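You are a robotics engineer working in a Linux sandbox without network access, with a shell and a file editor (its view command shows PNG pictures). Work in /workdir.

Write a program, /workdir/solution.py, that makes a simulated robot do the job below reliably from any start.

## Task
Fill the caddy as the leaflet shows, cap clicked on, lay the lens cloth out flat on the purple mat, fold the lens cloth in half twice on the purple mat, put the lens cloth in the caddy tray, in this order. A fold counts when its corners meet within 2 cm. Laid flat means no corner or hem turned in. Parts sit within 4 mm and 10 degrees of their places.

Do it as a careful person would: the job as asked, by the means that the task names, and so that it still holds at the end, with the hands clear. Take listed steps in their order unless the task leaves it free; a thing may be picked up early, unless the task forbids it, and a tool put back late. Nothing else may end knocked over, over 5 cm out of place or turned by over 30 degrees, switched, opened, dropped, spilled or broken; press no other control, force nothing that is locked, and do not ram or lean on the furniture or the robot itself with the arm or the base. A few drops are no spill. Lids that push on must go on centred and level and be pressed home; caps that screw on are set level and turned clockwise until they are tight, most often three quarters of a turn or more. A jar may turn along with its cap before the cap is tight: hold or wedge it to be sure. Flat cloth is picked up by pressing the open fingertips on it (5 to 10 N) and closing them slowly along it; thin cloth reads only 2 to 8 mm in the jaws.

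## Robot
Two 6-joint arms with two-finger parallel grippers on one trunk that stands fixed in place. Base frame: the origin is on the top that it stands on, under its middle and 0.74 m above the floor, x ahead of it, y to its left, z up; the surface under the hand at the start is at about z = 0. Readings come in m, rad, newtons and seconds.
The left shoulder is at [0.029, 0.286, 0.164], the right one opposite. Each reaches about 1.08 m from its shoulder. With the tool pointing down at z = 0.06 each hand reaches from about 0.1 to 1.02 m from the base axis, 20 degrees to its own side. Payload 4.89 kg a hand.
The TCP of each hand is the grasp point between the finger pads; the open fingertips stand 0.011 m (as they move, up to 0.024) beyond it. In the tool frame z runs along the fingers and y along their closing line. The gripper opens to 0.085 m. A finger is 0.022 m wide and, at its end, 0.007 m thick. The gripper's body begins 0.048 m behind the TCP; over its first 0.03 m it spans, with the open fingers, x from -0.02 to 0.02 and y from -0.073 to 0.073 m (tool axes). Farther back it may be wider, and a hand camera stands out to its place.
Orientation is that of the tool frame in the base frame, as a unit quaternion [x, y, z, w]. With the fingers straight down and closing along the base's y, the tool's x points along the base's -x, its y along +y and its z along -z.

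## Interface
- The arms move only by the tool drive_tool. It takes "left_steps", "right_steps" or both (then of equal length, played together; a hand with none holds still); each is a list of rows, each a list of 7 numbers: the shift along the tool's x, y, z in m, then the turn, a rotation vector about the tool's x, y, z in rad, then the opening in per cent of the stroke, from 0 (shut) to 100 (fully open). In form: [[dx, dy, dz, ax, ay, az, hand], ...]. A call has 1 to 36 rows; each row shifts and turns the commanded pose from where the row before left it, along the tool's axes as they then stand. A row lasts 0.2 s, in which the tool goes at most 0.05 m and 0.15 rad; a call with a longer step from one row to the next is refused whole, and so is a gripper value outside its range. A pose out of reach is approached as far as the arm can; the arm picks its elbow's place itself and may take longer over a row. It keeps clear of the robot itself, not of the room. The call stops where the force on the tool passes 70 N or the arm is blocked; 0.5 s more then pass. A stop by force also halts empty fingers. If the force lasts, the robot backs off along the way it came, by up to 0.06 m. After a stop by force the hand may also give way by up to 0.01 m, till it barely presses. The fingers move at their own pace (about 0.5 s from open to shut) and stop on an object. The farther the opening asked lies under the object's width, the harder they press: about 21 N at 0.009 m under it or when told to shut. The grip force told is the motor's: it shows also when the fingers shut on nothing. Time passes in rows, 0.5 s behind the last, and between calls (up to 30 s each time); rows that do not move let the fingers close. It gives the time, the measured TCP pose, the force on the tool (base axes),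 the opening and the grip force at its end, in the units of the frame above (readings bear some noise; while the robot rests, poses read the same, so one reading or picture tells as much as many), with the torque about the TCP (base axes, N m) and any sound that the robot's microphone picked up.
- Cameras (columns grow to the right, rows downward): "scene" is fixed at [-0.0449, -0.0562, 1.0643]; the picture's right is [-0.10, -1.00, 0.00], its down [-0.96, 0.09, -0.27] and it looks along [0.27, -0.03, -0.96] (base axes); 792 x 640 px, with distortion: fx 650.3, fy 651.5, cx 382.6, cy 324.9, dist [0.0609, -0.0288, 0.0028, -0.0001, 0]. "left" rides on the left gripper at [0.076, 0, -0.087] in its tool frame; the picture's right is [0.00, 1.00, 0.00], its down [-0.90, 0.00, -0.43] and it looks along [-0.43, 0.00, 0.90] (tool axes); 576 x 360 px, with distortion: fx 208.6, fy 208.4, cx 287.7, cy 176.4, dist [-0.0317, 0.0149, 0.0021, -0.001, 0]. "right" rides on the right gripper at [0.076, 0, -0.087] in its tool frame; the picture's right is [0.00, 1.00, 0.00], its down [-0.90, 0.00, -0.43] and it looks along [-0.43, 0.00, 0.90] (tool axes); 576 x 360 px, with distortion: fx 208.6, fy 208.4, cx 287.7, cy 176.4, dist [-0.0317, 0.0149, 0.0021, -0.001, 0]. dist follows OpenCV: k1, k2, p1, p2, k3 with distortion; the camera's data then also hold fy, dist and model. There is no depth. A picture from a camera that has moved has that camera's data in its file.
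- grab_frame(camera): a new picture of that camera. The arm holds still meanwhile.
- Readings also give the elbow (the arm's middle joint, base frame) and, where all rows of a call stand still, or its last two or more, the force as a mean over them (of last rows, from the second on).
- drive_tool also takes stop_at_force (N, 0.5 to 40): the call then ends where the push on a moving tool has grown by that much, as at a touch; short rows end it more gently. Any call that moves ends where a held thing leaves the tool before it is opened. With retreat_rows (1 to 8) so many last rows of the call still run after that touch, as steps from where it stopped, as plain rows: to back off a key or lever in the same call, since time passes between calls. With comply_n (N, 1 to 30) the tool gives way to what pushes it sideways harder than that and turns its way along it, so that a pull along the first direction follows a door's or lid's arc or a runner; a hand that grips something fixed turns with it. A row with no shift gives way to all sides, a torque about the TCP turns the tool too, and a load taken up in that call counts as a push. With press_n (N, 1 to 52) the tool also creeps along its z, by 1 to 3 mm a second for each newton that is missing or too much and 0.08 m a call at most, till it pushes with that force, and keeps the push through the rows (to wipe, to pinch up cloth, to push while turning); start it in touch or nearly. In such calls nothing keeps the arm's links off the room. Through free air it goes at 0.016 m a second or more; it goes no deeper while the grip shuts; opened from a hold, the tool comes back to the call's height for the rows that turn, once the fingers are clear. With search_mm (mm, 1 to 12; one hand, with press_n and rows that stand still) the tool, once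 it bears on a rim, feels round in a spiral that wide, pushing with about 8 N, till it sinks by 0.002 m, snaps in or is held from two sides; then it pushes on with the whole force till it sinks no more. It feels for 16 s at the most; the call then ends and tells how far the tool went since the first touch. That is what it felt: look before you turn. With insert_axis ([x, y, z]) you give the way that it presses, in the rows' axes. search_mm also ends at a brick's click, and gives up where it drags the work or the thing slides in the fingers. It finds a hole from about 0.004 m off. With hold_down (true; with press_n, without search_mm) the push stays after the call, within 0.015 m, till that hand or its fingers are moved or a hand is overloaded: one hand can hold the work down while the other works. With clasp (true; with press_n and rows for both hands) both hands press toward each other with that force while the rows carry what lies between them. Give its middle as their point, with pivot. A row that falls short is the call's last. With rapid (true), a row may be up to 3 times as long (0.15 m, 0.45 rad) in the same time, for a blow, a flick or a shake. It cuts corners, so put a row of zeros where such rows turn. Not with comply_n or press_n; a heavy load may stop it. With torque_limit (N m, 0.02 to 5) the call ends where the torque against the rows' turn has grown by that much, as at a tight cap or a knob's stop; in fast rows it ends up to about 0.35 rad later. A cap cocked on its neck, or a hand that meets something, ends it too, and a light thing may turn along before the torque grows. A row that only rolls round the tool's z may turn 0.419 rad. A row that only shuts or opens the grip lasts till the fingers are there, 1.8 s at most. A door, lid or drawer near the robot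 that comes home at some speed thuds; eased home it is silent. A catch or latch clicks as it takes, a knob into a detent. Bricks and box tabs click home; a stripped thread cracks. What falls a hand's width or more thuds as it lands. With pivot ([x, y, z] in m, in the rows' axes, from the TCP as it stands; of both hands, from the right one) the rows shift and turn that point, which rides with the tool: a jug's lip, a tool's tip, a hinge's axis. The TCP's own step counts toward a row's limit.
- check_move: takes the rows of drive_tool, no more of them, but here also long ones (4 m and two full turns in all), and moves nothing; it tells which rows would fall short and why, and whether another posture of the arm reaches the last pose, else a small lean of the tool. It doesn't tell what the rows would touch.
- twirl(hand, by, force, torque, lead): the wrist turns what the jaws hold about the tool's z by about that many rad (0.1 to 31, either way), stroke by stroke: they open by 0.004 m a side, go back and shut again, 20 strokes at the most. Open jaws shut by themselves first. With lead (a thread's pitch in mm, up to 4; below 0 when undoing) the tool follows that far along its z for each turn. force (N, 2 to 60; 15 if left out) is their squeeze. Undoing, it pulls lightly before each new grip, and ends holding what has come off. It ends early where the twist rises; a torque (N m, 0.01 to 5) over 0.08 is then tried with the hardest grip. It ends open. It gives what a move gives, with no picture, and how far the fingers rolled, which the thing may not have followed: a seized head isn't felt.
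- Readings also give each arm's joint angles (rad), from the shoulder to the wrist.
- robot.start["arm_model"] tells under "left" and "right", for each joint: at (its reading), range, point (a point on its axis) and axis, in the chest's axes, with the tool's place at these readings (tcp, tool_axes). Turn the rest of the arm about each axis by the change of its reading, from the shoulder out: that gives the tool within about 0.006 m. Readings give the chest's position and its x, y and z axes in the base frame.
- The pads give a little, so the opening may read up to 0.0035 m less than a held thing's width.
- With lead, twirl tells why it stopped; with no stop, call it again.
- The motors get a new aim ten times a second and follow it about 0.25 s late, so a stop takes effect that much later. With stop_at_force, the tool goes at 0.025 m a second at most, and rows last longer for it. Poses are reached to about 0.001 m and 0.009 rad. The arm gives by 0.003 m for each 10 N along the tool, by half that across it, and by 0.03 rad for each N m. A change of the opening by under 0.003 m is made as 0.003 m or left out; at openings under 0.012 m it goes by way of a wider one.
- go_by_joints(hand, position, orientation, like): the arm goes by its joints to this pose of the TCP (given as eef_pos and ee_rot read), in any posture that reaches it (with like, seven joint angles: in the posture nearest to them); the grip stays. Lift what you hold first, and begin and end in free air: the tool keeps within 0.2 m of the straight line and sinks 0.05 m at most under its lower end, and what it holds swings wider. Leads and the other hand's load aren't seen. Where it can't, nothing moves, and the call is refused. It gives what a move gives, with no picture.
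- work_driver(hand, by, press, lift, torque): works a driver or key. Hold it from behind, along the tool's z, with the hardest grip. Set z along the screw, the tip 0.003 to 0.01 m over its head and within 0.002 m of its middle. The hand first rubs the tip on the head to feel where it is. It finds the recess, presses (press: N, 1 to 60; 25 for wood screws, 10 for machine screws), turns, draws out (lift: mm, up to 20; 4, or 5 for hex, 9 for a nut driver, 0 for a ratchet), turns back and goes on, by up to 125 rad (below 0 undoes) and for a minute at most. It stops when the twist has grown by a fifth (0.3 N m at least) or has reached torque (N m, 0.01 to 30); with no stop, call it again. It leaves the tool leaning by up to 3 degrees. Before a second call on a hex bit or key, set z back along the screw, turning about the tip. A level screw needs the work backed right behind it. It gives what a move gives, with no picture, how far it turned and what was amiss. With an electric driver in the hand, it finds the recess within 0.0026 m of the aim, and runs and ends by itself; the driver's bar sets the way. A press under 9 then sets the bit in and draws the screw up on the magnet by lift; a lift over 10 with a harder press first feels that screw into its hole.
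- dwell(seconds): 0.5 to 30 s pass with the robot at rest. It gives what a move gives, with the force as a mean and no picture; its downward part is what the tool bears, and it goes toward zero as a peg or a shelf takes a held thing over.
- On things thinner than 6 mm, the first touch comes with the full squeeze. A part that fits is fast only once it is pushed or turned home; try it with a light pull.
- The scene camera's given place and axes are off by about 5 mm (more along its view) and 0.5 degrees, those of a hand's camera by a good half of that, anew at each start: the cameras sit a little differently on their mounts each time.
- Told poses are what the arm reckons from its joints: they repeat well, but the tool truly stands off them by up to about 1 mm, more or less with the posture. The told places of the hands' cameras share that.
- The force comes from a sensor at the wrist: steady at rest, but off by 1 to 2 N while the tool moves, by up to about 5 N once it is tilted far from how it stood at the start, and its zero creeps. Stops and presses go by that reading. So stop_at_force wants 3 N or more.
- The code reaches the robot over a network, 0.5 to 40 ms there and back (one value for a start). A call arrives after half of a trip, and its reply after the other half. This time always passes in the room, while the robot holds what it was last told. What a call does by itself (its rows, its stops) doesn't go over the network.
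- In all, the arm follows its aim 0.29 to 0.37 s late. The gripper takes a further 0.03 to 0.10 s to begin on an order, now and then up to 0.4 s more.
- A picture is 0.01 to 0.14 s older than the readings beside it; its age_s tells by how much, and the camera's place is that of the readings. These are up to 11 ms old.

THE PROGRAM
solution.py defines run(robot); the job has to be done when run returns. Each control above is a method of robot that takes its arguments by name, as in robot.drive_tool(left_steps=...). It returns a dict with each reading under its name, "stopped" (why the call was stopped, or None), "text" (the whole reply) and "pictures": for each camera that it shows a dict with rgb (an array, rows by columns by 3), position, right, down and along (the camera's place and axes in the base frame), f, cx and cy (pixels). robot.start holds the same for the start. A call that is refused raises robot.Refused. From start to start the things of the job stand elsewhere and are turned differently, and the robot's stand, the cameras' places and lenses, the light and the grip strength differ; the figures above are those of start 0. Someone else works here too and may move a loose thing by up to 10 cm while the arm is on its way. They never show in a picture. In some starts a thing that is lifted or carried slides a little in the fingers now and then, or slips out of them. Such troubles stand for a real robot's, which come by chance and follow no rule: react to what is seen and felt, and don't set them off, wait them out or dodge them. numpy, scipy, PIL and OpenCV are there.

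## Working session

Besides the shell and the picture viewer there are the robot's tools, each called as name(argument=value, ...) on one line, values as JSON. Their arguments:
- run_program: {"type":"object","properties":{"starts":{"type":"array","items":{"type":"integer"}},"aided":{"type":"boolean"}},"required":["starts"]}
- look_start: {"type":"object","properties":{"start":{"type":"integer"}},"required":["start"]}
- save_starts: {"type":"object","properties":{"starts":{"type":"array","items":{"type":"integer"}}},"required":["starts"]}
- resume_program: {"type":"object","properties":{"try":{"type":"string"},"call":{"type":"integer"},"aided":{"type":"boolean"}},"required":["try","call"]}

Start 0 reads:
time_s: 0.0
left_eef_pos: [0.5336, 0.1726, 0.3265]
left_ee_rot: [0.0, 1.0, 0.0, 0.0]
left_force: [0.0, 0.0, 0.0]
left_wrist_torque: [0.0, 0.0, 0.0]
left_gripper_width: 0.0851
left_finger_force: 0.1
left_joint angles: [0.227, 0.061, 0.0, 1.56, 1.621, 1.571, 0.227]
left_elbow: [0.083, 0.407, 0.5879]
right_eef_pos: [0.5218, -0.2047, 0.2401]
right_ee_rot: [0.0, 1.0, 0.0, 0.0]
right_force: [0.0, 0.0, 0.0]
right_wrist_torque: [0.0, 0.0, 0.0]
right_gripper_width: 0.0851
right_finger_force: 0.1
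right_joint angles: [0.169, 0.033, 0.0, 1.813, 1.847, 1.571, 0.169]
right_elbow: [0.0731, -0.411, 0.589]
chest position: [-0.0001, 0.0, 0.164]
chest axes: [[1.0, 0.0, 0.0], [0.0, 1.0, 0.0], [0.0, 0.0, 1.0]]
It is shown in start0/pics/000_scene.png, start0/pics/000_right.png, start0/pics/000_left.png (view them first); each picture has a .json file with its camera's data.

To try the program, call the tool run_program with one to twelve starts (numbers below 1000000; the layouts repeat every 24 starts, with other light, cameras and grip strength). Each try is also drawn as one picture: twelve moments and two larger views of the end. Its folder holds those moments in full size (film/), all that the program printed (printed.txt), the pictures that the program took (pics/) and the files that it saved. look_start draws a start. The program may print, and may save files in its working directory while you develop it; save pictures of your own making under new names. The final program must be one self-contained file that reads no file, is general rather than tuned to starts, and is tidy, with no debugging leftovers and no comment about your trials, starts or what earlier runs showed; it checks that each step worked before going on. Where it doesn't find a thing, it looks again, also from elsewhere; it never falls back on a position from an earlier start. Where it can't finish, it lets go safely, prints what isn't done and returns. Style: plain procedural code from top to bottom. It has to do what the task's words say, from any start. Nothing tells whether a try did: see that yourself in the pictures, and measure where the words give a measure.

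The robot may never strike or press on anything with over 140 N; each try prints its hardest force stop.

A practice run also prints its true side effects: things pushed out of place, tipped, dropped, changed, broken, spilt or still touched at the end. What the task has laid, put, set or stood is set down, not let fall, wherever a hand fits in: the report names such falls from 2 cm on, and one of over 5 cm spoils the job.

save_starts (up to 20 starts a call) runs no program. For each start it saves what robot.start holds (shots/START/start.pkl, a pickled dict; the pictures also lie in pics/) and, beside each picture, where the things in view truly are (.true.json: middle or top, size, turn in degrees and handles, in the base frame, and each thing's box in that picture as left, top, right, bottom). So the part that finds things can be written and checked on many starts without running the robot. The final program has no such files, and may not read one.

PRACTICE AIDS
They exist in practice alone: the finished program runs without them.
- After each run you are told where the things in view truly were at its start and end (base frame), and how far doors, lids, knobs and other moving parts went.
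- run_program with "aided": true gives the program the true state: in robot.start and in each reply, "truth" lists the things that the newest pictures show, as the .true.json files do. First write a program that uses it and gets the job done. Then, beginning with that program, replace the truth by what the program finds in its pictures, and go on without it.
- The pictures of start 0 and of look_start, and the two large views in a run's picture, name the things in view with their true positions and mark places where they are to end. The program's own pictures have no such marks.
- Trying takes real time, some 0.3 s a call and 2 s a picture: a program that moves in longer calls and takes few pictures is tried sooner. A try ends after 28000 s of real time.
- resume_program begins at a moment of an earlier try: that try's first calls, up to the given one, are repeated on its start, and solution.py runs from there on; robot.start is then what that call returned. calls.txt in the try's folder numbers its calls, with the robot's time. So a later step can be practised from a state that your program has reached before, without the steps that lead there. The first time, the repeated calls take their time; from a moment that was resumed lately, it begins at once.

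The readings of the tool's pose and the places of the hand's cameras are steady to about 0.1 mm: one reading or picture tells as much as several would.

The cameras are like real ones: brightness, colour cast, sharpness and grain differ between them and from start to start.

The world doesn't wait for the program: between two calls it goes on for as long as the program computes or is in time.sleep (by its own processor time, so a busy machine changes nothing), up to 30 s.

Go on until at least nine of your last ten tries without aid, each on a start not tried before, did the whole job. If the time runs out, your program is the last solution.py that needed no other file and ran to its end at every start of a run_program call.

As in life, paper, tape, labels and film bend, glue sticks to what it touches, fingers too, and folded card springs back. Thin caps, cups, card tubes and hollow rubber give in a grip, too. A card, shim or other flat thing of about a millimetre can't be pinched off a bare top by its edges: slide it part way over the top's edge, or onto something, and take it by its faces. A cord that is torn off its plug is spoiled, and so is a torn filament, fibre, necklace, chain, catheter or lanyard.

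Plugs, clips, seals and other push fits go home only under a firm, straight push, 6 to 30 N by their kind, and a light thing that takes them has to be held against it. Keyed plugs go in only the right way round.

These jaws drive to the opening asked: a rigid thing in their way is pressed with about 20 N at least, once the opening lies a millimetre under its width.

```bash
cd /workdir; ls -laR . | head -50; cat start0/pics/*.json; nproc; free -g; python3 -c "import numpy, scipy, cv2, PIL; print(numpy.__version__, scipy.__version__, cv2.__version__, PIL.__version__)"
```

```text
.:
total 16
drwxr-xr-x  4 agent agent 4096 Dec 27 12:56 .
drwxr-xr-x 22 root  root  4096 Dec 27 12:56 ..
drwxr-xr-x  2 agent agent 4096 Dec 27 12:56 pics
drwxr-xr-x  3 agent agent 4096 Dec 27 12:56 start0

./pics:
total 8
drwxr-xr-x 2 agent agent 4096 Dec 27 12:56 .
drwxr-xr-x 4 agent agent 4096 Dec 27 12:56 ..

./start0:
total 12
drwxr-xr-x 3 agent agent 4096 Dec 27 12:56 .
drwxr-xr-x 4 agent agent 4096 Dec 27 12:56 ..
drwxr-xr-x 2 agent agent 4096 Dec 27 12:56 pics

./start0/pics:
total 1304
drwxr-xr-x 2 agent agent   4096 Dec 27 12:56 .
drwxr-xr-x 3 agent agent   4096 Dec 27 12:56 ..
-rw-r--r-- 1 agent agent    271 Jan  1  1970 000_left.json
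-rw-r--r-- 1 agent agent 279100 Jan  1  1970 000_left.png
-rw-r--r-- 1 agent agent    269 Jan  1  1970 000_right.json
-rw-r--r-- 1 agent agent 282673 Jan  1  1970 000_right.png
-rw-r--r-- 1 agent agent    279 Jan  1  1970 000_scene.json
-rw-r--r-- 1 agent agent 742108 Jan  1  1970 000_scene.png
{"position": [0.4571, 0.1719, 0.4123], "right": [-0.0011, 1.0, -0.0018], "down": [0.9029, 0.0017, 0.43], "along": [0.43, -0.0012, -0.9029], "f": 208.6, "cx": 287.7, "cy": 176.4, "fy": 208.4, "dist": [-0.0317, 0.0149, 0.0021, -0.001, 0], "model": "radial", "age_s": 0.026}{"position": [0.446, -0.2052, 0.327], "right": [-0.0012, 1.0, -0.001], "down": [0.9028, 0.0015, 0.43], "along": [0.43, -0.0003, -0.9028], "f": 208.6, "cx": 287.7, "cy": 176.4, "fy": 208.4, "dist": [-0.0317, 0.0149, 0.0021, -0.001, 0], "model": "radial", "age_s": 0.042}{"position": [-0.0449, -0.0562, 1.0643], "right": [-0.0981, -0.9952, 0.0], "down": [-0.9581, 0.0945, -0.2703], "along": [0.269, -0.0265, -0.9628], "f": 650.3, "cx": 382.6, "cy": 324.9, "fy": 651.5, "dist": [0.0609, -0.0288, 0.0028, -0.0001, 0], "model": "radial", "age_s": 0.031}2
               total        used        free      shared  buff/cache   available
Mem:               3           0           3           0           0           3
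Swap:              0           0           0
2.3.5 1.16.1 4.12.0 12.3.0
```

View /workdir/start0/pics/000_scene.png

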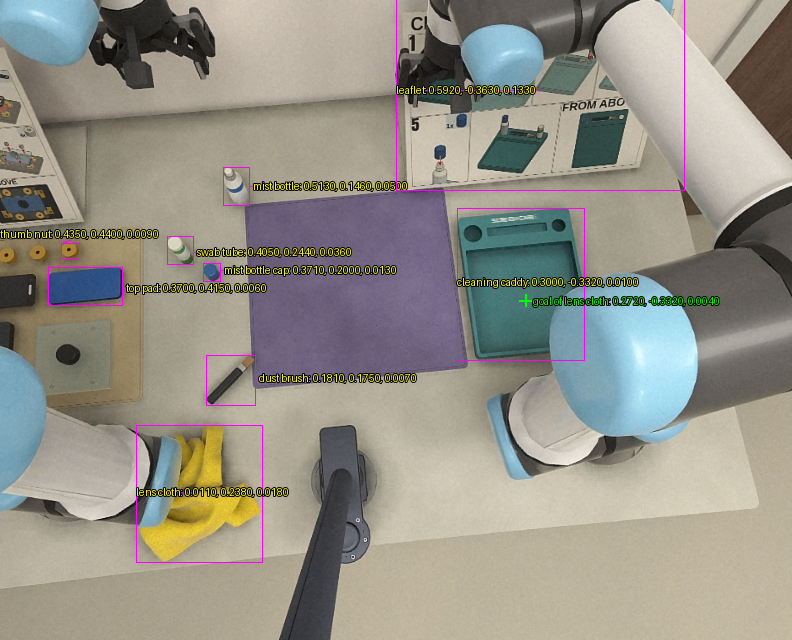

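View /workdir/start0/pics/000_right.png

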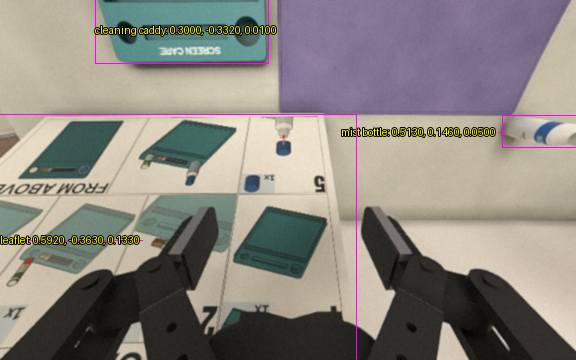

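View /workdir/start0/pics/000_left.png

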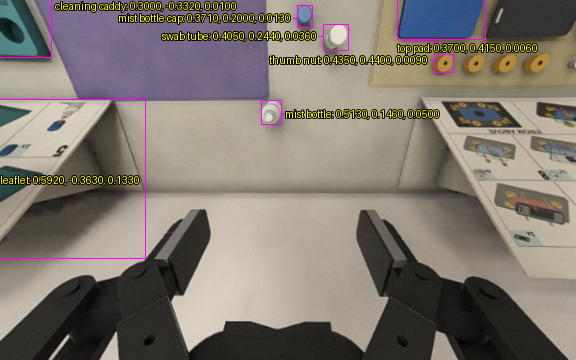

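save_starts(starts=[0,1,2,3,4,5,6,7,8,9,10,11,12,13,14,15,16,17,18,19])

```text
shots/0: start.pkl, pics/000_scene.true.json, pics/000_right.true.json, pics/000_left.true.json
shots/1: start.pkl, pics/000_scene.true.json, pics/000_right.true.json, pics/000_left.true.json
shots/2: start.pkl, pics/000_scene.true.json, pics/000_right.true.json, pics/000_left.true.json
shots/3: start.pkl, pics/000_scene.true.json, pics/000_right.true.json, pics/000_left.true.json
shots/4: start.pkl, pics/000_scene.true.json, pics/000_right.true.json, pics/000_left.true.json
shots/5: start.pkl, pics/000_scene.true.json, pics/000_right.true.json, pics/000_left.true.json
shots/6: start.pkl, pics/000_scene.true.json, pics/000_right.true.json, pics/000_left.true.json
shots/7: start.pkl, pics/000_scene.true.json, pics/000_right.true.json, pics/000_left.true.json
shots/8: start.pkl, pics/000_scene.true.json, pics/000_right.true.json, pics/000_left.true.json
shots/9: start.pkl, pics/000_scene.true.json, pics/000_right.true.json, pics/000_left.true.json
shots/10: start.pkl, pics/000_scene.true.json, pics/000_right.true.json, pics/000_left.true.json
shots/11: start.pkl, pics/000_scene.true.json, pics/000_right.true.json, pics/000_left.true.json
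shots/12: start.pkl, pics/000_scene.true.json, pics/000_right.true.json, pics/000_left.true.json
shots/13: start.pkl, pics/000_scene.true.json, pics/000_right.true.json, pics/000_left.true.json
shots/14: start.pkl, pics/000_scene.true.json, pics/000_right.true.json, pics/000_left.true.json
shots/15: start.pkl, pics/000_scene.true.json, pics/000_right.true.json, pics/000_left.true.json
shots/16: start.pkl, pics/000_scene.true.json, pics/000_right.true.json, pics/000_left.true.json
shots/17: start.pkl, pics/000_scene.true.json, pics/000_right.true.json, pics/000_left.true.json
shots/18: start.pkl, pics/000_scene.true.json, pics/000_right.true.json, pics/000_left.true.json
shots/19: start.pkl, pics/000_scene.true.json, pics/000_right.true.json, pics/000_left.true.json
```

save_starts(starts=[20,21,22,23,24,25,26,27,28,29,30,31,32,33,34,35,36,37,38,39])

```text
shots/20: start.pkl, pics/000_scene.true.json, pics/000_right.true.json, pics/000_left.true.json
shots/21: start.pkl, pics/000_scene.true.json, pics/000_right.true.json, pics/000_left.true.json
shots/22: start.pkl, pics/000_scene.true.json, pics/000_right.true.json, pics/000_left.true.json
shots/23: start.pkl, pics/000_scene.true.json, pics/000_right.true.json, pics/000_left.true.json
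shots/24: start.pkl, pics/000_scene.true.json, pics/000_right.true.json, pics/000_left.true.json
shots/25: start.pkl, pics/000_scene.true.json, pics/000_right.true.json, pics/000_left.true.json
shots/26: start.pkl, pics/000_scene.true.json, pics/000_right.true.json, pics/000_left.true.json
shots/27: start.pkl, pics/000_scene.true.json, pics/000_right.true.json, pics/000_left.true.json
shots/28: start.pkl, pics/000_scene.true.json, pics/000_right.true.json, pics/000_left.true.json
shots/29: start.pkl, pics/000_scene.true.json, pics/000_right.true.json, pics/000_left.true.json
shots/30: start.pkl, pics/000_scene.true.json, pics/000_right.true.json, pics/000_left.true.json
shots/31: start.pkl, pics/000_scene.true.json, pics/000_right.true.json, pics/000_left.true.json
shots/32: start.pkl, pics/000_scene.true.json, pics/000_right.true.json, pics/000_left.true.json
shots/33: start.pkl, pics/000_scene.true.json, pics/000_right.true.json, pics/000_left.true.json
shots/34: start.pkl, pics/000_scene.true.json, pics/000_right.true.json, pics/000_left.true.json
shots/35: start.pkl, pics/000_scene.true.json, pics/000_right.true.json, pics/000_left.true.json
shots/36: start.pkl, pics/000_scene.true.json, pics/000_right.true.json, pics/000_left.true.json
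shots/37: start.pkl, pics/000_scene.true.json, pics/000_right.true.json, pics/000_left.true.json
shots/38: start.pkl, pics/000_scene.true.json, pics/000_right.true.json, pics/000_left.true.json
shots/39: start.pkl, pics/000_scene.true.json, pics/000_right.true.json, pics/000_left.true.json
```

```bash
cd /workdir; cat shots/0/pics/000_scene.true.json; echo; python3 -c "
import pickle,pprint
d=pickle.load(open('shots/0/start.pkl','rb'))
for k,v in d.items():
    if k=='pictures':
        for c,p in v.items(): print(c,{a:(b if a!='rgb' else b.shape) for a,b in p.items()})
    else: print(k,':',v)
"
mkdir -p view
python3 -c "
import cv2,numpy as np
for g in range(4):
    ims=[cv2.imread(f'shots/{i}/pics/000_scene.png') for i in range(g*6,g*6+6)]
    for i,im in enumerate(ims): cv2.putText(im,str(g*6+i),(10,630),0,1.2,(0,0,255),3)
    cv2.imwrite(f'view/m{g}.png',np.vstack([np.hstack(ims[:3]),np.hstack(ims[3:])]))
"
```

```text
{"time_s": 0.0, "things": [{"name": "dust brush", "centre": [0.181, 0.175, 0.007], "size": [0.1, 0.013, 0.013], "yaw": -47.0, "tilt": 0, "foot_top_z": [0.0, 0.013], "box": [206, 355, 255, 405]}, {"name": "swab tube", "centre": [0.405, 0.244, 0.036], "size": [0.023, 0.023, 0.072], "yaw": -176.0, "tilt": 0, "foot_top_z": [0.0, 0.072], "box": [167, 236, 193, 264]}, {"name": "mist bottle", "centre": [0.513, 0.146, 0.05], "size": [0.03, 0.03, 0.099], "yaw": 71.0, "tilt": 0, "foot_top_z": [0.0, 0.099], "box": [223, 167, 249, 205]}, {"name": "mist bottle cap", "centre": [0.371, 0.2, 0.013], "size": [0.023, 0.023, 0.025], "yaw": 46.0, "tilt": 0, "foot_top_z": [0.0, 0.025], "box": [203, 263, 220, 281]}, {"name": "lens cloth", "centre": [0.011, 0.238, 0.018], "corners": [[-0.088, 0.287, 0.002], [-0.033, 0.135, 0.001], [0.106, 0.191, 0.001], [0.014, 0.305, 0.031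]], "top_z": 0.045, "own_corners": [[0.106, 0.191, 0.001], [0.103, 0.261, 0.008], [-0.064, 0.255, 0.001], [-0.033, 0.135, 0.001]], "lies_open": 0.28, "box": [136, 425, 262, 562]}, {"name": "purple mat", "top": [0.33, -0.04, 0.002], "size": [0.36, 0.336], "yaw": -90.0}, {"name": "caddy tray", "top": [0.272, -0.332, 0.004], "size": [0.182, 0.182], "yaw": -90.0}, {"name": "leaflet", "centre": [0.592, -0.363, 0.133], "size": [0.42, 0.193, 0.265], "yaw": -90.0, "tilt": 0, "foot_top_z": [0.0, 0.265], "box": [396, -7, 684, 190]}, {"name": "cleaning caddy", "centre": [0.3, -0.332, 0.01], "size": [0.196, 0.252, 0.02], "yaw": -90.0, "tilt": 0, "foot_top_z": [0.0, 0.02], "box": [457, 208, 584, 360]}, {"name": "thumb nut", "centre": [0.435, 0.44, 0.009], "size": [0.026, 0.026, 0.014], "yaw": -90.0, "tilt": 0, "foot_top_z": [0.002, 0.016], "box": [61, 243, 79, 258]}, {"name": "top pad", "centre": [0.37, 0.415, 0.006], "size": [0.12, 0.056, 0.008], "yaw": -90.0, "tilt": 0, "foot_top_z": [0.002, 0.01], "box": [48, 267, 122, 305]}]}
stopped : None
text : time_s: 0.0
left_eef_pos: [0.5336, 0.1726, 0.3265]
left_ee_rot: [0.0, 1.0, 0.0, 0.0]
left_force: [0.0, 0.0, 0.0]
left_wrist_torque: [0.0, 0.0, 0.0]
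left_gripper_width: 0.0851
left_finger_force: 0.1
left_joint angles: [0.227, 0.061, 0.0, 1.56, 1.621, 1.571, 0.227]
left_elbow: [0.083, 0.407, 0.5879]
right_eef_pos: [0.5218, -0.2047, 0.2401]
right_ee_rot: [0.0, 1.0, 0.0, 0.0]
right_force: [0.0, 0.0, 0.0]
right_wrist_torque: [0.0, 0.0, 0.0]
right_gripper_width: 0.0851
right_finger_force: 0.1
right_joint angles: [0.169, 0.033, 0.0, 1.813, 1.847, 1.571, 0.169]
right_elbow: [0.0731, -0.411, 0.589]
chest position: [-0.0001, 0.0, 0.164]
chest axes: [[1.0, 0.0, 0.0], [0.0, 1.0, 0.0], [0.0, 0.0, 1.0]]
time_s : 0.0
left_eef_pos : [0.5336, 0.1726, 0.3265]
left_ee_rot : [0.0, 1.0, 0.0, 0.0]
left_force : [0.0, 0.0, 0.0]
left_wrist_torque : [0.0, 0.0, 0.0]
left_gripper_width : 0.0851
left_finger_force : 0.1
left_joint angles : [0.227, 0.061, 0.0, 1.56, 1.621, 1.571, 0.227]
left_elbow : [0.083, 0.407, 0.5879]
right_eef_pos : [0.5218, -0.2047, 0.2401]
right_ee_rot : [0.0, 1.0, 0.0, 0.0]
right_force : [0.0, 0.0, 0.0]
right_wrist_torque : [0.0, 0.0, 0.0]
right_gripper_width : 0.0851
right_finger_force : 0.1
right_joint angles : [0.169, 0.033, 0.0, 1.813, 1.847, 1.571, 0.169]
right_elbow : [0.0731, -0.411, 0.589]
chest position : [-0.0001, 0.0, 0.164]
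chest axes : [[1.0, 0.0, 0.0], [0.0, 1.0, 0.0], [0.0, 0.0, 1.0]]
scene {'position': array([-0.0449, -0.0562,  1.0643]), 'right': array([-0.0981, -0.9952,  0.    ]), 'down': array([-0.9581,  0.0945, -0.2703]), 'along': array([ 0.269 , -0.0265, -0.9628]), 'f': 650.3, 'cx': 382.6, 'cy': 324.9, 'fy': 651.5, 'dist': array([ 0.0609, -0.0288,  0.0028, -0.0001,  0.    ]), 'model': 'radial', 'age_s': 0.031, 'rgb': (640, 792, 3)}
right {'position': array([ 0.446 , -0.2052,  0.327 ]), 'right': array([-0.0012,  1.    , -0.001 ]), 'down': array([0.9028, 0.0015, 0.43  ]), 'along': array([ 4.300e-01, -3.000e-04, -9.028e-01]), 'f': 208.6, 'cx': 287.7, 'cy': 176.4, 'fy': 208.4, 'dist': array([-0.0317,  0.0149,  0.0021, -0.001 ,  0.    ]), 'model': 'radial', 'age_s': 0.042, 'rgb': (360, 576, 3)}
left {'position': array([0.4571, 0.1719, 0.4123]), 'right': array([-0.0011,  1.    , -0.0018]), 'down': array([0.9029, 0.0017, 0.43  ]), 'along': array([ 0.43  , -0.0012, -0.9029]), 'f': 208.6, 'cx': 287.7, 'cy': 176.4, 'fy': 208.4, 'dist': array([-0.0317,  0.0149,  0.0021, -0.001 ,  0.    ]), 'model': 'radial', 'age_s': 0.026, 'rgb': (360, 576, 3)}
arm_model : {'left': {'at': [0.22742, 0.06056, 0.0, 1.56085, 1.62176, 1.57045, 0.22724], 'range': [[-2.96706, 2.96706], [-1.65806, 1.95477], [0.0, 0.0], [0.03491, 2.86234], [-1.15192, 4.76475], [-2.96706, 2.96706], [-3.05433, 3.05433]], 'point': [[0.06, 0.42, 0.0], [0.0289, 0.2856, 0.0], [0.0289, 0.2856, 0.0], [0.0835, 0.4074, 0.4243], [0.4649, 0.3191, 0.4044], [0.4362, 0.1954, 0.4044], [0.5337, 0.1728, 0.3044]], 'axis': [[0.0, 0.0, -1.0], [0.2255, 0.9742, 0.0], [0.0, 0.0, 0.0], [0.2255, 0.9742, 0.0], [-0.2255, -0.9742, 0.0], [0.9742, -0.2255, 0.0003], [-0.0002, 0.0003, 1.0]], 'slides': [False, False, False, False, False, False, False], 'tcp': [0.5337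, 0.1727, 0.1624], 'tool_axes': [[-1.0, 0.0002, -0.0002], [0.0002, 1.0, -0.0003], [0.0002, -0.0003, -1.0]]}, 'right': {'at': [0.16947, 0.03351, 0.0, 1.81322, 1.84691, 1.5701, 0.16947], 'range': [[-2.96706, 2.96706], [-1.65806, 1.95477], [0.0, 0.0], [0.03491, 2.86234], [-1.15192, 4.76475], [-2.96706, 2.96706], [-3.05433, 3.05433]], 'point': [[0.06, -0.42, 0.0], [0.0367, -0.284, 0.0], [0.0367, -0.284, 0.0], [0.0728, -0.4107, 0.4248], [0.4446, -0.3471, 0.318], [0.4232, -0.2219, 0.318], [0.5218, -0.205, 0.2181]], 'axis': [[0.0, 0.0, 1.0], [-0.1686, 0.9857, 0.0], [0.0, 0.0, 0.0], [-0.1686, 0.9857, 0.0], [0.1686, -0.9857, 0.0], [-0.9857, -0.1686, -0.0003], [0.0002, 0.0007, -1.0]], 'slides': [False, False, False, False, False, False, False], 'tcp': [0.5218, -0.2049, 0.076], 'tool_axes': [[-1.0, 0.0001, -0.0002], [0.0001, 1.0, 0.0007], [0.0002, 0.0007, -1.0]]}}
```

View /workdir/view/m0.png

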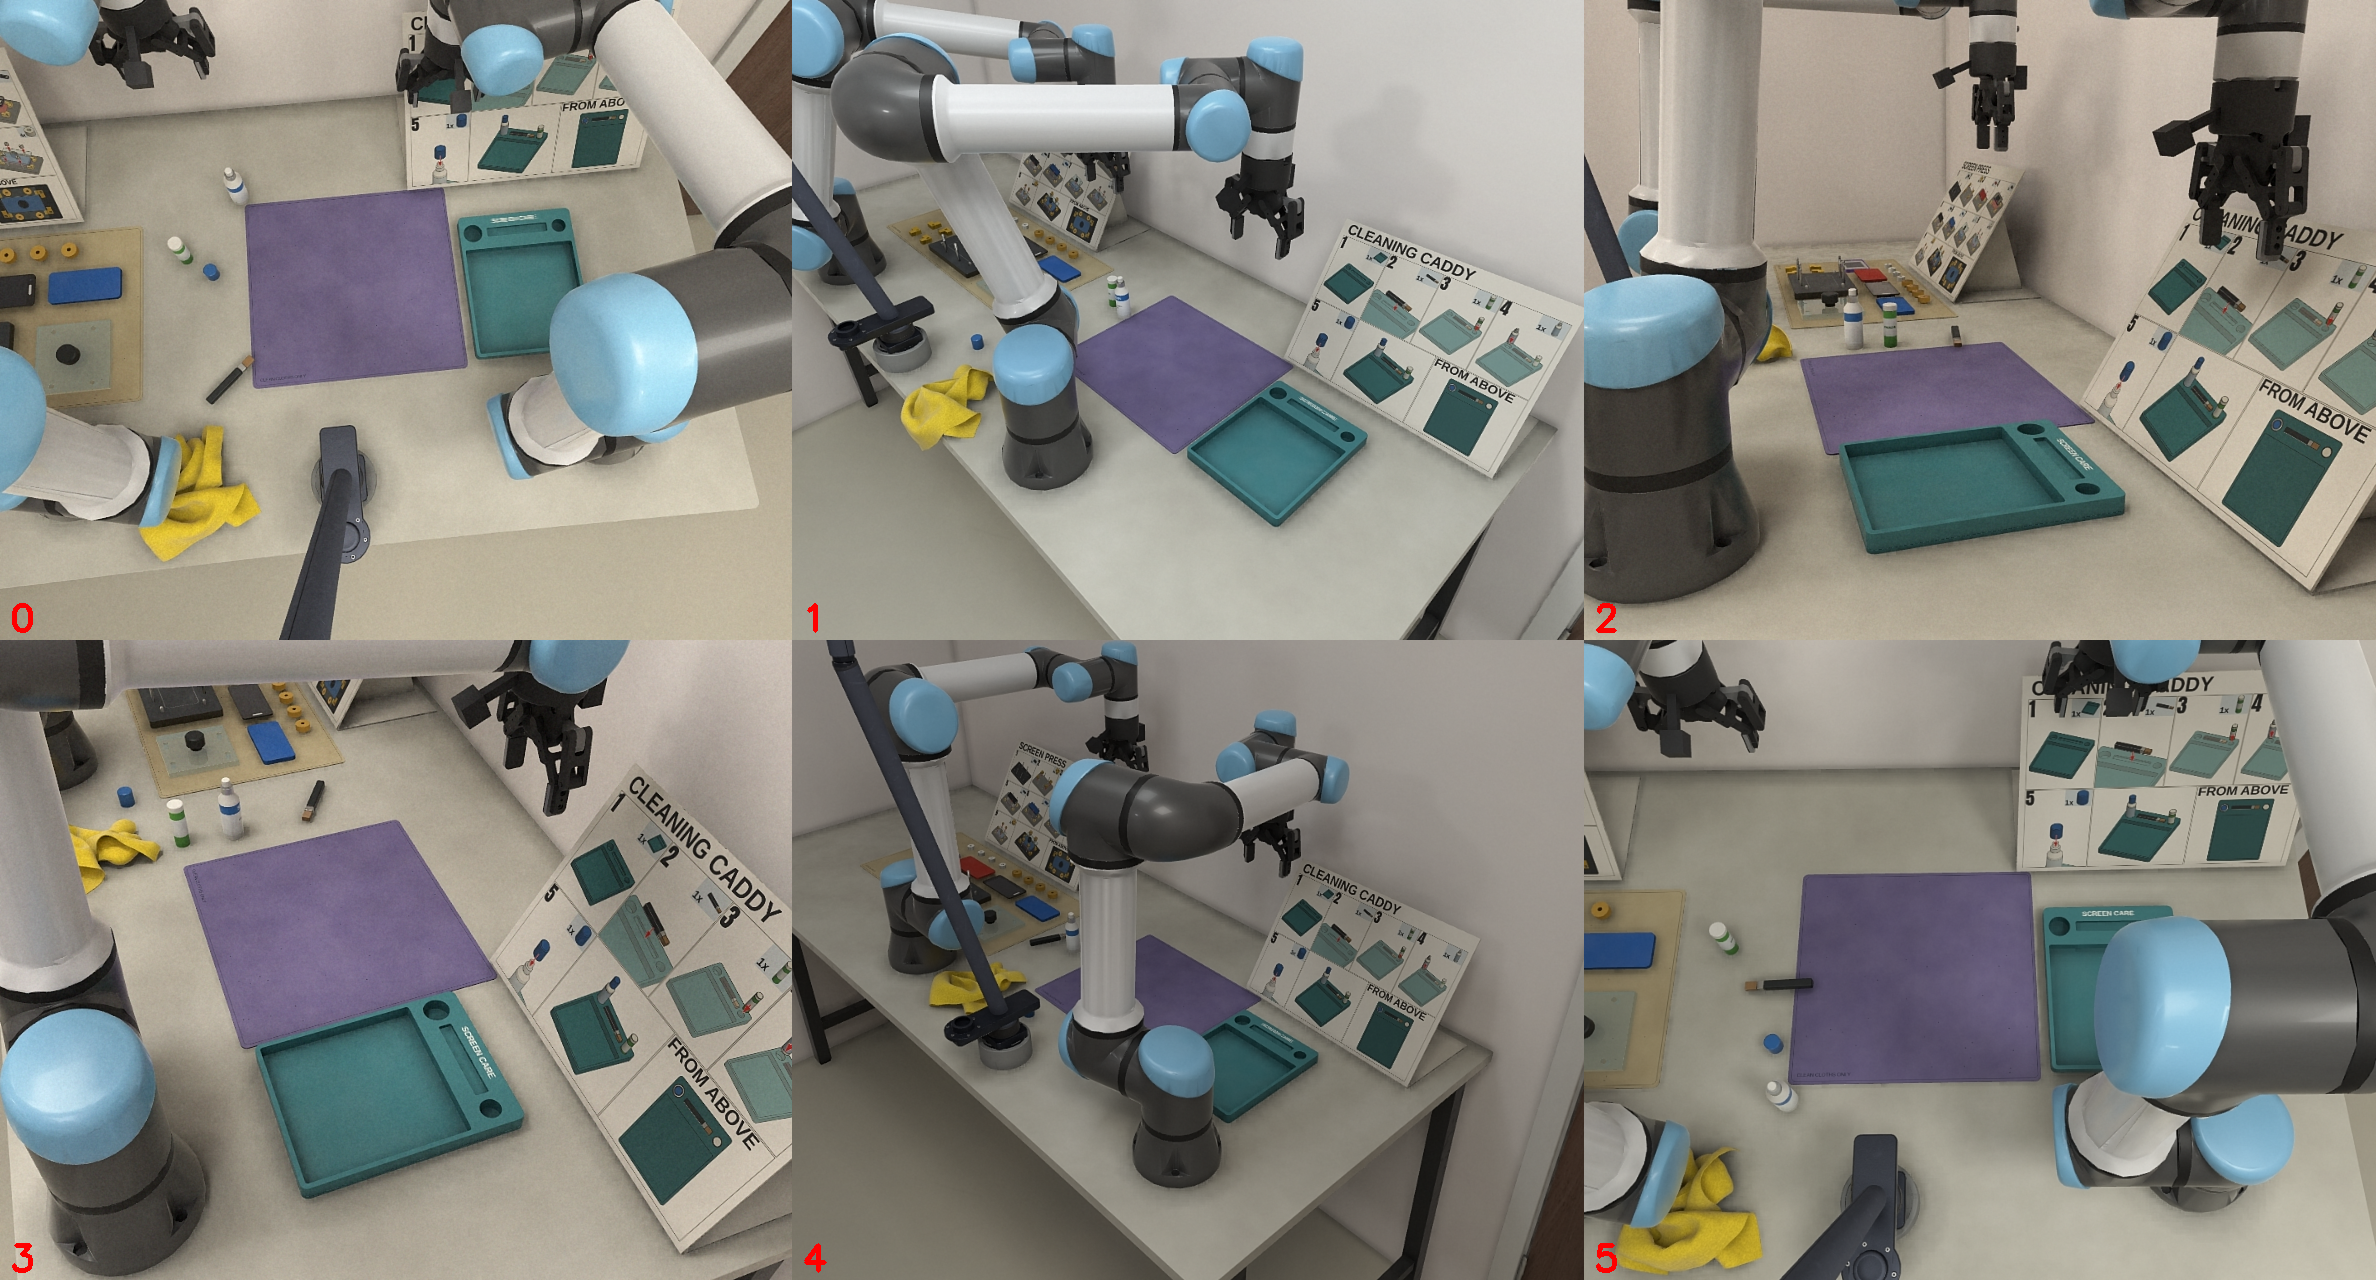

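View /workdir/view/m1.png

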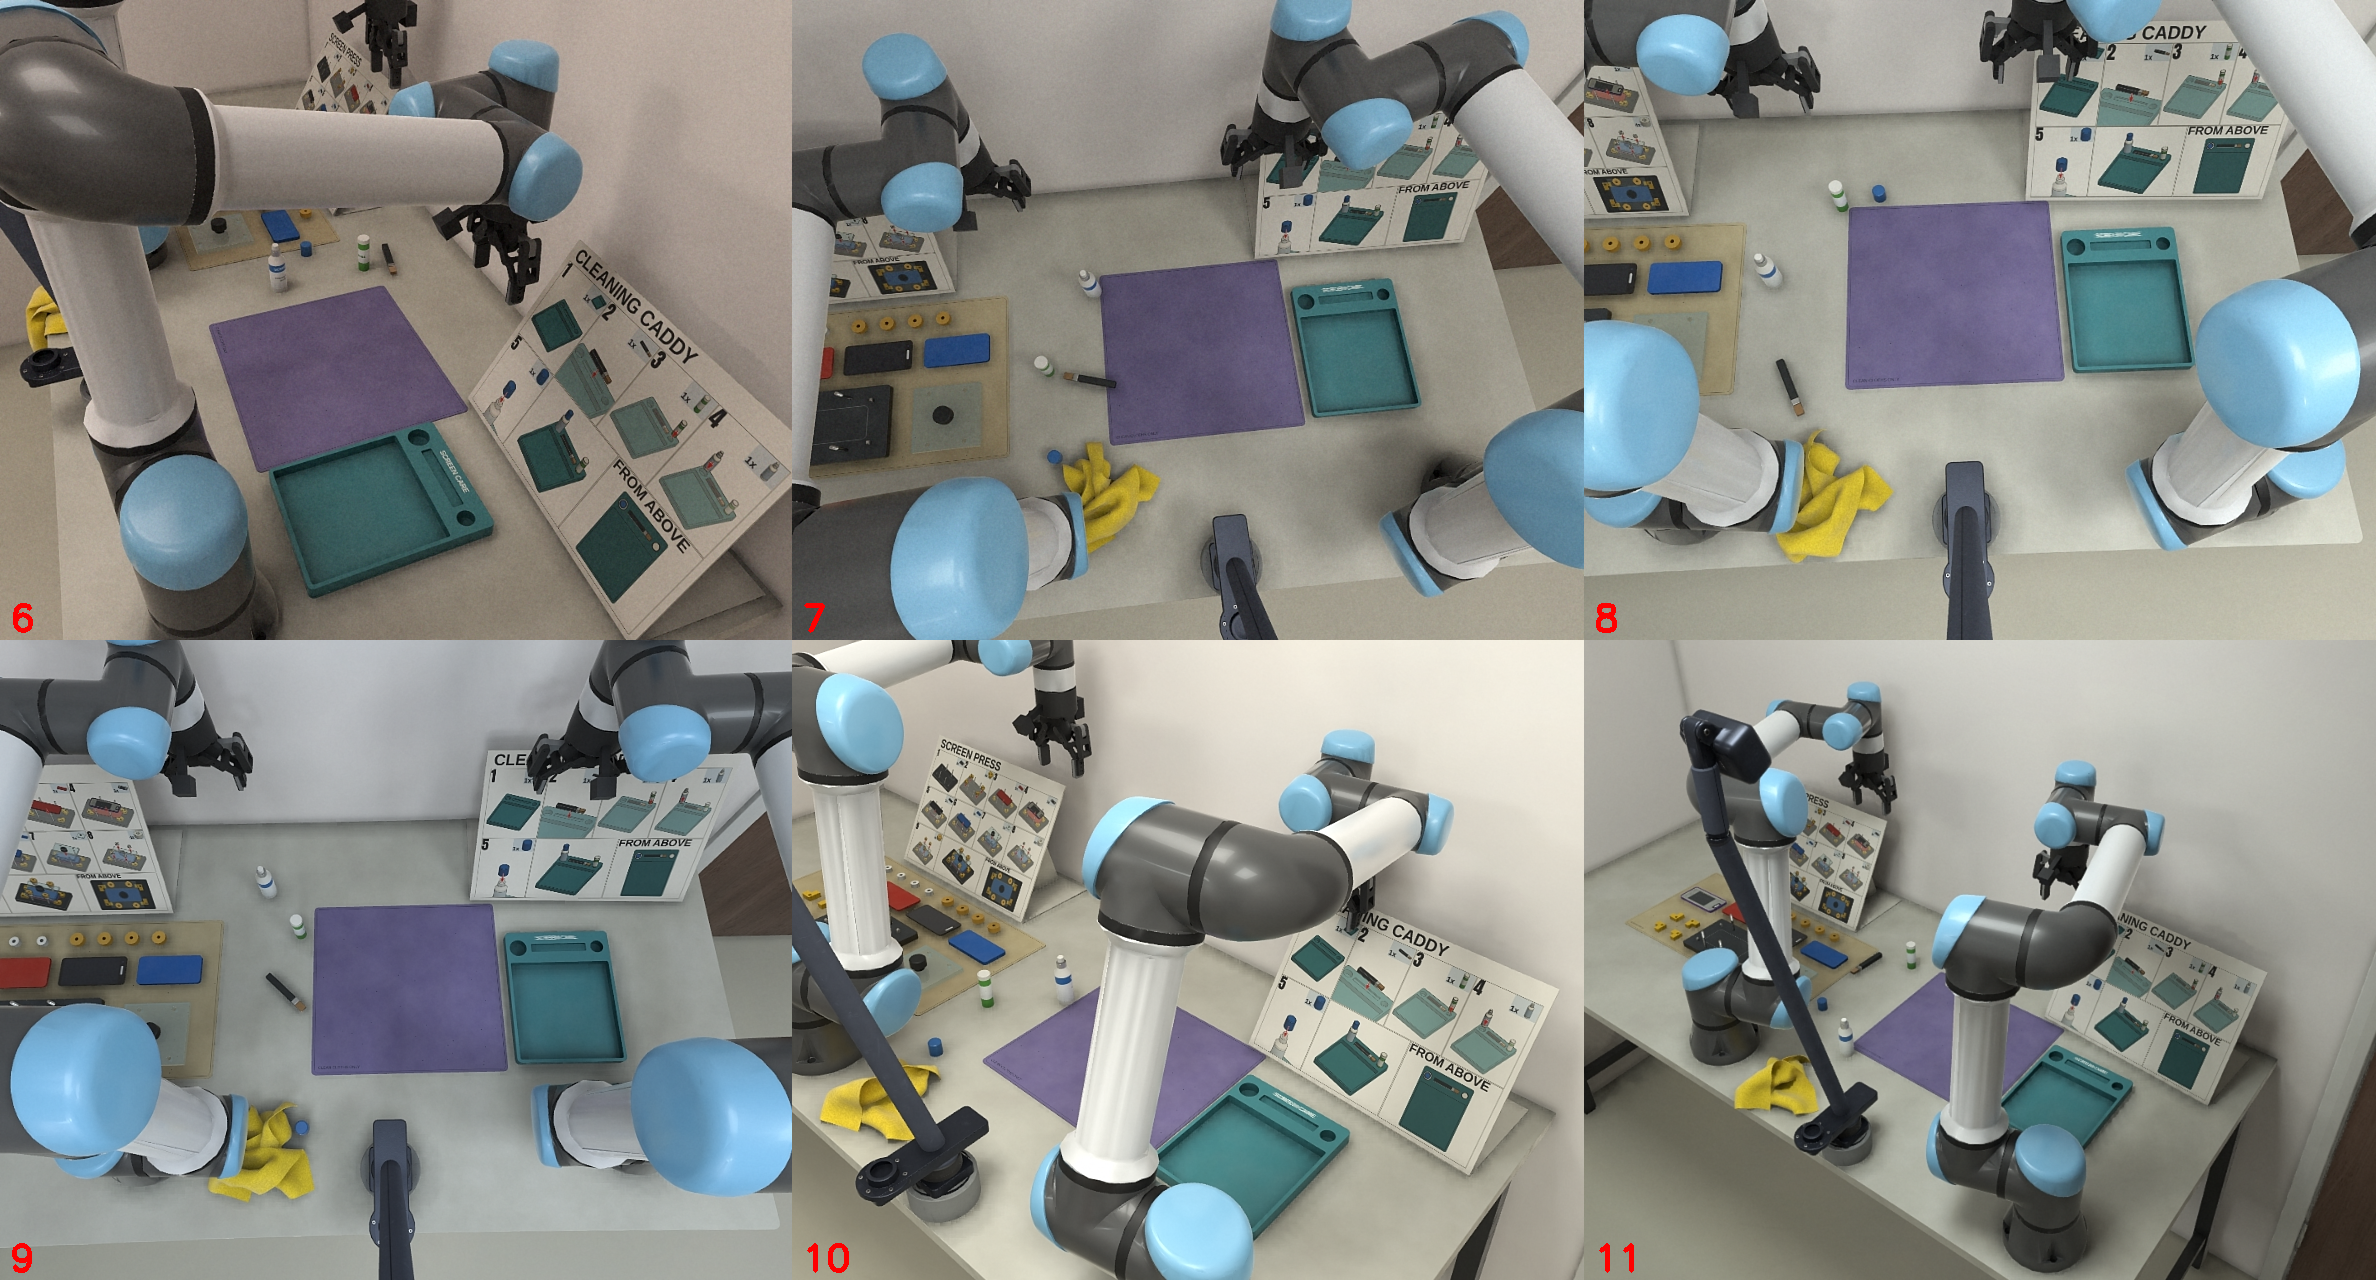

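```bash
cd /workdir; python3 -c "
import json,pickle,glob,numpy as np
for i in range(40):
    T={}
    for f in glob.glob(f'shots/{i}/pics/*.true.json'):
        for t in json.load(open(f))['things']: T[t['name']]=t
    d=pickle.load(open(f'shots/{i}/start.pkl','rb'))
    def g(n):
        t=T.get(n)
        if not t: return '-'
        c=t.get('centre',t.get('top'))
        return f'{c[0]:.3f},{c[1]:.3f}'+(f'/{t[\"yaw\"]:.0f}' if 'yaw' in t and n in('dust brush','purple mat','cleaning caddy') else '')
    print(i,'br',g('dust brush'),'tu',g('swab tube'),'bo',g('mist bottle'),'cap',g('mist bottle cap'),'cl',g('lens cloth'),T.get('lens cloth',{}).get('lies_open'),'mat',g('purple mat'),'cad',g('cleaning caddy'),'lf',g('leaflet'),'cam',np.round(d['pictures']['scene']['position'],2))
"
```

```text
0 br 0.181,0.175/-47 tu 0.405,0.244 bo 0.513,0.146 cap 0.371,0.200 cl 0.011,0.238 0.28 mat 0.330,-0.040/-90 cad 0.300,-0.332/-90 lf 0.592,-0.363 cam [-0.04 -0.06  1.06]
1 br - tu 0.425,-0.146 bo 0.413,-0.195 cap 0.123,-0.070 cl -0.005,-0.188 0.24 mat 0.380,-0.390/-90 cad 0.350,-0.682/-90 lf 0.637,0.280 cam [-0.28 -1.08  0.8 ]
2 br 0.478,0.125/-103 tu 0.363,0.123 bo 0.304,0.132 cap - cl 0.107,0.122 0.25 mat 0.380,-0.090/-90 cad 0.350,-0.382/-90 lf 0.647,-0.423 cam [ 0.14 -1.06  0.37]
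3 br 0.438,0.175/-121 tu 0.224,0.145 bo 0.300,0.140 cap 0.162,0.276 cl 0.086,0.160 0.26 mat 0.380,-0.090/-90 cad 0.350,-0.382/-90 lf 0.645,-0.450 cam [ 0.15 -0.9   0.78]
4 br 0.309,0.276/-20 tu 0.421,0.169 bo 0.323,0.207 cap 0.106,0.075 cl 0.071,0.216 0.27 mat 0.330,-0.040/-90 cad 0.300,-0.332/-90 lf 0.587,0.630 cam [-0.67 -1.19  1.08]
5 br 0.311,0.162/91 tu 0.373,0.241 bo 0.139,0.137 cap 0.219,0.161 cl -0.007,0.251 0.25 mat 0.330,-0.040/-90 cad 0.300,-0.332/-90 lf 0.594,-0.406 cam [-0.09 -0.12  1.08]
6 br 0.539,0.212/-102 tu 0.483,0.207 bo 0.309,0.202 cap 0.393,0.299 cl -0.072,0.270 0.25 mat 0.330,-0.040/-90 cad 0.300,-0.332/-90 lf 0.587,0.630 cam [ 0.07 -0.9   0.8 ]
7 br 0.336,0.219/73 tu 0.362,0.296 bo 0.514,0.205 cap 0.201,0.287 cl 0.127,0.214 0.25 mat 0.380,0.010/-90 cad 0.350,-0.282/-90 lf 0.637,0.680 cam [0.08 0.09 1.06]
8 br 0.219,0.277/-157 tu 0.550,0.202 bo 0.410,0.315 cap 0.568,0.134 cl 0.047,0.223 0.27 mat 0.380,0.010/-90 cad 0.350,-0.282/-90 lf 0.635,-0.342 cam [-0.06  0.    1.06]
9 br 0.320,0.191/-134 tu 0.441,0.166 bo 0.535,0.232 cap 0.071,0.152 cl 0.031,0.221 0.24 mat 0.330,-0.040/-90 cad 0.300,-0.332/-90 lf 0.587,0.630 cam [-0.    0.    1.07]
10 br 0.615,0.185/131 tu 0.320,0.305 bo 0.422,0.206 cap 0.176,0.265 cl 0.047,0.225 0.24 mat - cad 0.350,-0.282/-90 lf 0.637,0.680 cam [-0.42 -0.79  0.99]
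11 br 0.457,0.355/176 tu 0.519,0.260 bo 0.195,0.179 cap 0.273,0.329 cl 0.026,0.221 0.23 mat 0.380,0.010/-90 cad 0.350,-0.282/-90 lf 0.633,-0.324 cam [-0.77 -0.86  1.34]
12 br 0.330,0.215/-163 tu 0.353,0.292 bo 0.603,0.243 cap 0.247,0.240 cl 0.089,0.232 0.27 mat 0.380,0.010/-90 cad 0.350,-0.282/-90 lf 0.637,0.680 cam [ 0.04 -0.17  1.03]
13 br 0.601,0.299/33 tu 0.399,0.284 bo 0.251,0.243 cap 0.323,0.232 cl 0.090,0.184 0.26 mat 0.380,0.010/-90 cad 0.350,-0.282/-90 lf 0.637,0.680 cam [ 0.06 -0.99  0.37]
14 br 0.596,0.210/-48 tu 0.493,0.319 bo 0.253,0.234 cap 0.133,0.200 cl 0.111,0.238 0.27 mat 0.380,0.010/-90 cad 0.350,-0.282/-90 lf 0.637,0.680 cam [ 0.18 -0.84  0.72]
15 br 0.338,0.159/53 tu 0.270,0.143 bo 0.238,0.249 cap 0.534,0.135 cl 0.079,0.145 0.26 mat 0.380,-0.090/-90 cad 0.350,-0.382/-90 lf 0.640,-0.435 cam [-0.24 -0.66  0.81]
16 br 0.409,0.291/-4 tu 0.472,0.243 bo 0.335,0.180 cap 0.126,0.192 cl 0.043,0.241 0.24 mat 0.330,-0.040/-90 cad 0.300,-0.332/-90 lf 0.587,0.630 cam [ 0.12 -0.86  0.74]
17 br 0.565,0.151/-51 tu 0.405,0.281 bo 0.174,0.226 cap 0.440,0.205 cl 0.029,0.215 0.27 mat - cad 0.300,-0.332/-90 lf 0.595,-0.400 cam [-0.29 -0.95  1.56]
18 br 0.328,0.227/-101 tu 0.148,0.154 bo 0.401,0.305 cap 0.176,0.211 cl 0.073,0.227 0.25 mat 0.380,0.010/-90 cad 0.350,-0.282/-90 lf 0.637,0.680 cam [ 0.09 -0.08  1.1 ]
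19 br - tu 0.320,0.169 bo 0.549,0.225 cap 0.267,0.285 cl -0.029,0.253 0.26 mat 0.330,-0.040/-90 cad 0.300,-0.332/-90 lf 0.597,-0.407 cam [ 0.02 -1.26  0.82]
20 br 0.376,0.227/-121 tu 0.375,0.336 bo 0.572,0.298 cap 0.307,0.245 cl - None mat 0.380,0.010/-90 cad 0.350,-0.282/-90 lf 0.637,0.680 cam [ 0.07 -0.79  0.72]
21 br 0.440,0.226/-168 tu - bo 0.261,0.211 cap 0.331,0.323 cl - None mat 0.380,0.010/-90 cad 0.350,-0.282/-90 lf 0.637,0.680 cam [-0.01 -0.97  0.38]
22 br 0.579,0.037/24 tu 0.263,0.242 bo 0.355,0.227 cap 0.301,0.172 cl -0.017,0.222 0.23 mat 0.330,-0.040/-90 cad 0.300,-0.332/-90 lf 0.587,0.630 cam [ 0.08 -0.86  0.82]
23 br 0.355,0.248/11 tu 0.207,0.269 bo 0.496,0.237 cap 0.198,0.085 cl 0.029,0.191 0.25 mat 0.380,-0.040/-90 cad 0.350,-0.332/-90 lf 0.636,0.630 cam [ 0.15 -0.91  0.65]
24 br 0.181,0.175/-47 tu 0.405,0.245 bo 0.513,0.146 cap 0.371,0.200 cl 0.011,0.238 0.28 mat 0.330,-0.040/-90 cad 0.300,-0.332/-90 lf 0.586,0.630 cam [ 0.05 -0.92  0.72]
25 br 0.121,-0.282/167 tu 0.425,-0.146 bo 0.413,-0.195 cap 0.123,-0.070 cl -0.005,-0.188 0.24 mat 0.380,-0.390/-90 cad 0.350,-0.682/-90 lf 0.645,-0.750 cam [-0.28  0.24  1.21]
26 br 0.478,0.125/-103 tu 0.363,0.123 bo 0.304,0.132 cap 0.121,0.099 cl 0.107,0.122 0.25 mat 0.380,-0.090/-90 cad 0.350,-0.382/-90 lf 0.647,-0.422 cam [ 0.14 -0.85  0.81]
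27 br 0.438,0.175/-121 tu 0.224,0.145 bo 0.300,0.140 cap 0.162,0.276 cl 0.086,0.160 0.26 mat 0.380,-0.090/-90 cad 0.350,-0.382/-90 lf 0.645,-0.450 cam [0.05 0.01 1.08]
28 br 0.309,0.276/-20 tu 0.421,0.169 bo 0.323,0.207 cap - cl 0.071,0.216 0.27 mat - cad 0.300,-0.332/-90 lf 0.586,-0.383 cam [-0.78 -1.04  1.06]
29 br 0.311,0.162/91 tu 0.373,0.241 bo 0.139,0.137 cap 0.219,0.161 cl -0.007,0.251 0.25 mat 0.330,-0.040/-90 cad 0.300,-0.332/-90 lf 0.594,-0.406 cam [ 0.   -0.92  0.71]
30 br 0.539,0.212/-102 tu 0.483,0.207 bo 0.309,0.202 cap 0.393,0.299 cl -0.072,0.270 0.25 mat 0.330,-0.040/-90 cad 0.300,-0.332/-90 lf 0.587,0.630 cam [ 0.01 -0.92  0.7 ]
31 br 0.336,0.219/73 tu 0.362,0.296 bo 0.514,0.205 cap 0.201,0.287 cl 0.127,0.214 0.25 mat 0.380,0.010/-90 cad 0.350,-0.282/-90 lf 0.637,0.680 cam [ 0.16 -0.88  0.66]
32 br 0.219,0.277/-157 tu 0.550,0.202 bo 0.410,0.315 cap 0.568,0.134 cl 0.047,0.223 0.27 mat 0.380,0.010/-90 cad 0.350,-0.282/-90 lf 0.635,-0.342 cam [-0.27 -0.89  1.56]
33 br 0.320,0.191/-134 tu 0.441,0.166 bo 0.535,0.232 cap 0.071,0.152 cl 0.031,0.221 0.24 mat 0.330,-0.040/-90 cad 0.300,-0.332/-90 lf 0.594,-0.387 cam [-0.06 -0.83  0.68]
34 br 0.615,0.185/131 tu 0.320,0.305 bo 0.422,0.206 cap 0.176,0.265 cl 0.047,0.225 0.24 mat 0.380,0.010/-90 cad 0.350,-0.282/-90 lf 0.637,0.680 cam [ 0.02 -0.86  0.65]
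35 br 0.457,0.355/176 tu 0.519,0.260 bo 0.195,0.179 cap 0.273,0.329 cl 0.026,0.221 0.23 mat 0.380,0.010/-90 cad 0.350,-0.282/-90 lf 0.633,-0.324 cam [-0.04  0.72  0.68]
36 br 0.330,0.215/-163 tu 0.353,0.292 bo 0.603,0.243 cap 0.247,0.240 cl 0.089,0.232 0.27 mat 0.380,0.010/-90 cad 0.350,-0.282/-90 lf 0.632,-0.279 cam [0.08 0.37 0.89]
37 br 0.601,0.299/33 tu 0.399,0.284 bo 0.251,0.243 cap - cl 0.090,0.184 0.26 mat 0.380,0.010/-90 cad 0.350,-0.282/-90 lf 0.637,0.680 cam [-0.14 -0.94  1.58]
38 br 0.596,0.210/-48 tu 0.493,0.319 bo 0.253,0.234 cap - cl 0.111,0.238 0.27 mat 0.380,0.010/-90 cad 0.350,-0.282/-90 lf 0.637,0.680 cam [-0.05 -0.89  0.56]
39 br 0.338,0.159/53 tu 0.270,0.143 bo 0.238,0.249 cap 0.534,0.135 cl 0.079,0.145 0.26 mat 0.380,-0.090/-90 cad 0.350,-0.382/-90 lf 0.636,0.580 cam [-0.35 -0.94  1.02]
```

```bash
cd /workdir; python3 -c "
import cv2,numpy as np
ids=[12,13,14,15,16,17,18,19,20,21,22,23,25,35,36,32]
ims=[cv2.resize(cv2.imread(f'shots/{i}/pics/000_scene.png'),(594,480),interpolation=cv2.INTER_AREA) for i in ids]
for i,im in zip(ids,ims): cv2.putText(im,str(i),(10,470),0,1.2,(0,0,255),3)
cv2.imwrite('view/m2.png',np.vstack([np.hstack(ims[k:k+4]) for k in range(0,16,4)]))
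im=cv2.imread('shots/2/pics/000_scene.png')[190:600,470:792]
im2=cv2.imread('shots/3/pics/000_scene.png')[110:620,480:792]
im3=cv2.imread('shots/1/pics/000_scene.png')[200:490,480:792]
f=lambda a:cv2.resize(a,(int(a.shape[1]*1000/a.shape[0]),1000),interpolation=cv2.INTER_CUBIC)
cv2.imwrite('view/leaf.png',np.hstack([f(im),f(im3)]))
"
```

```text
(no output)
```

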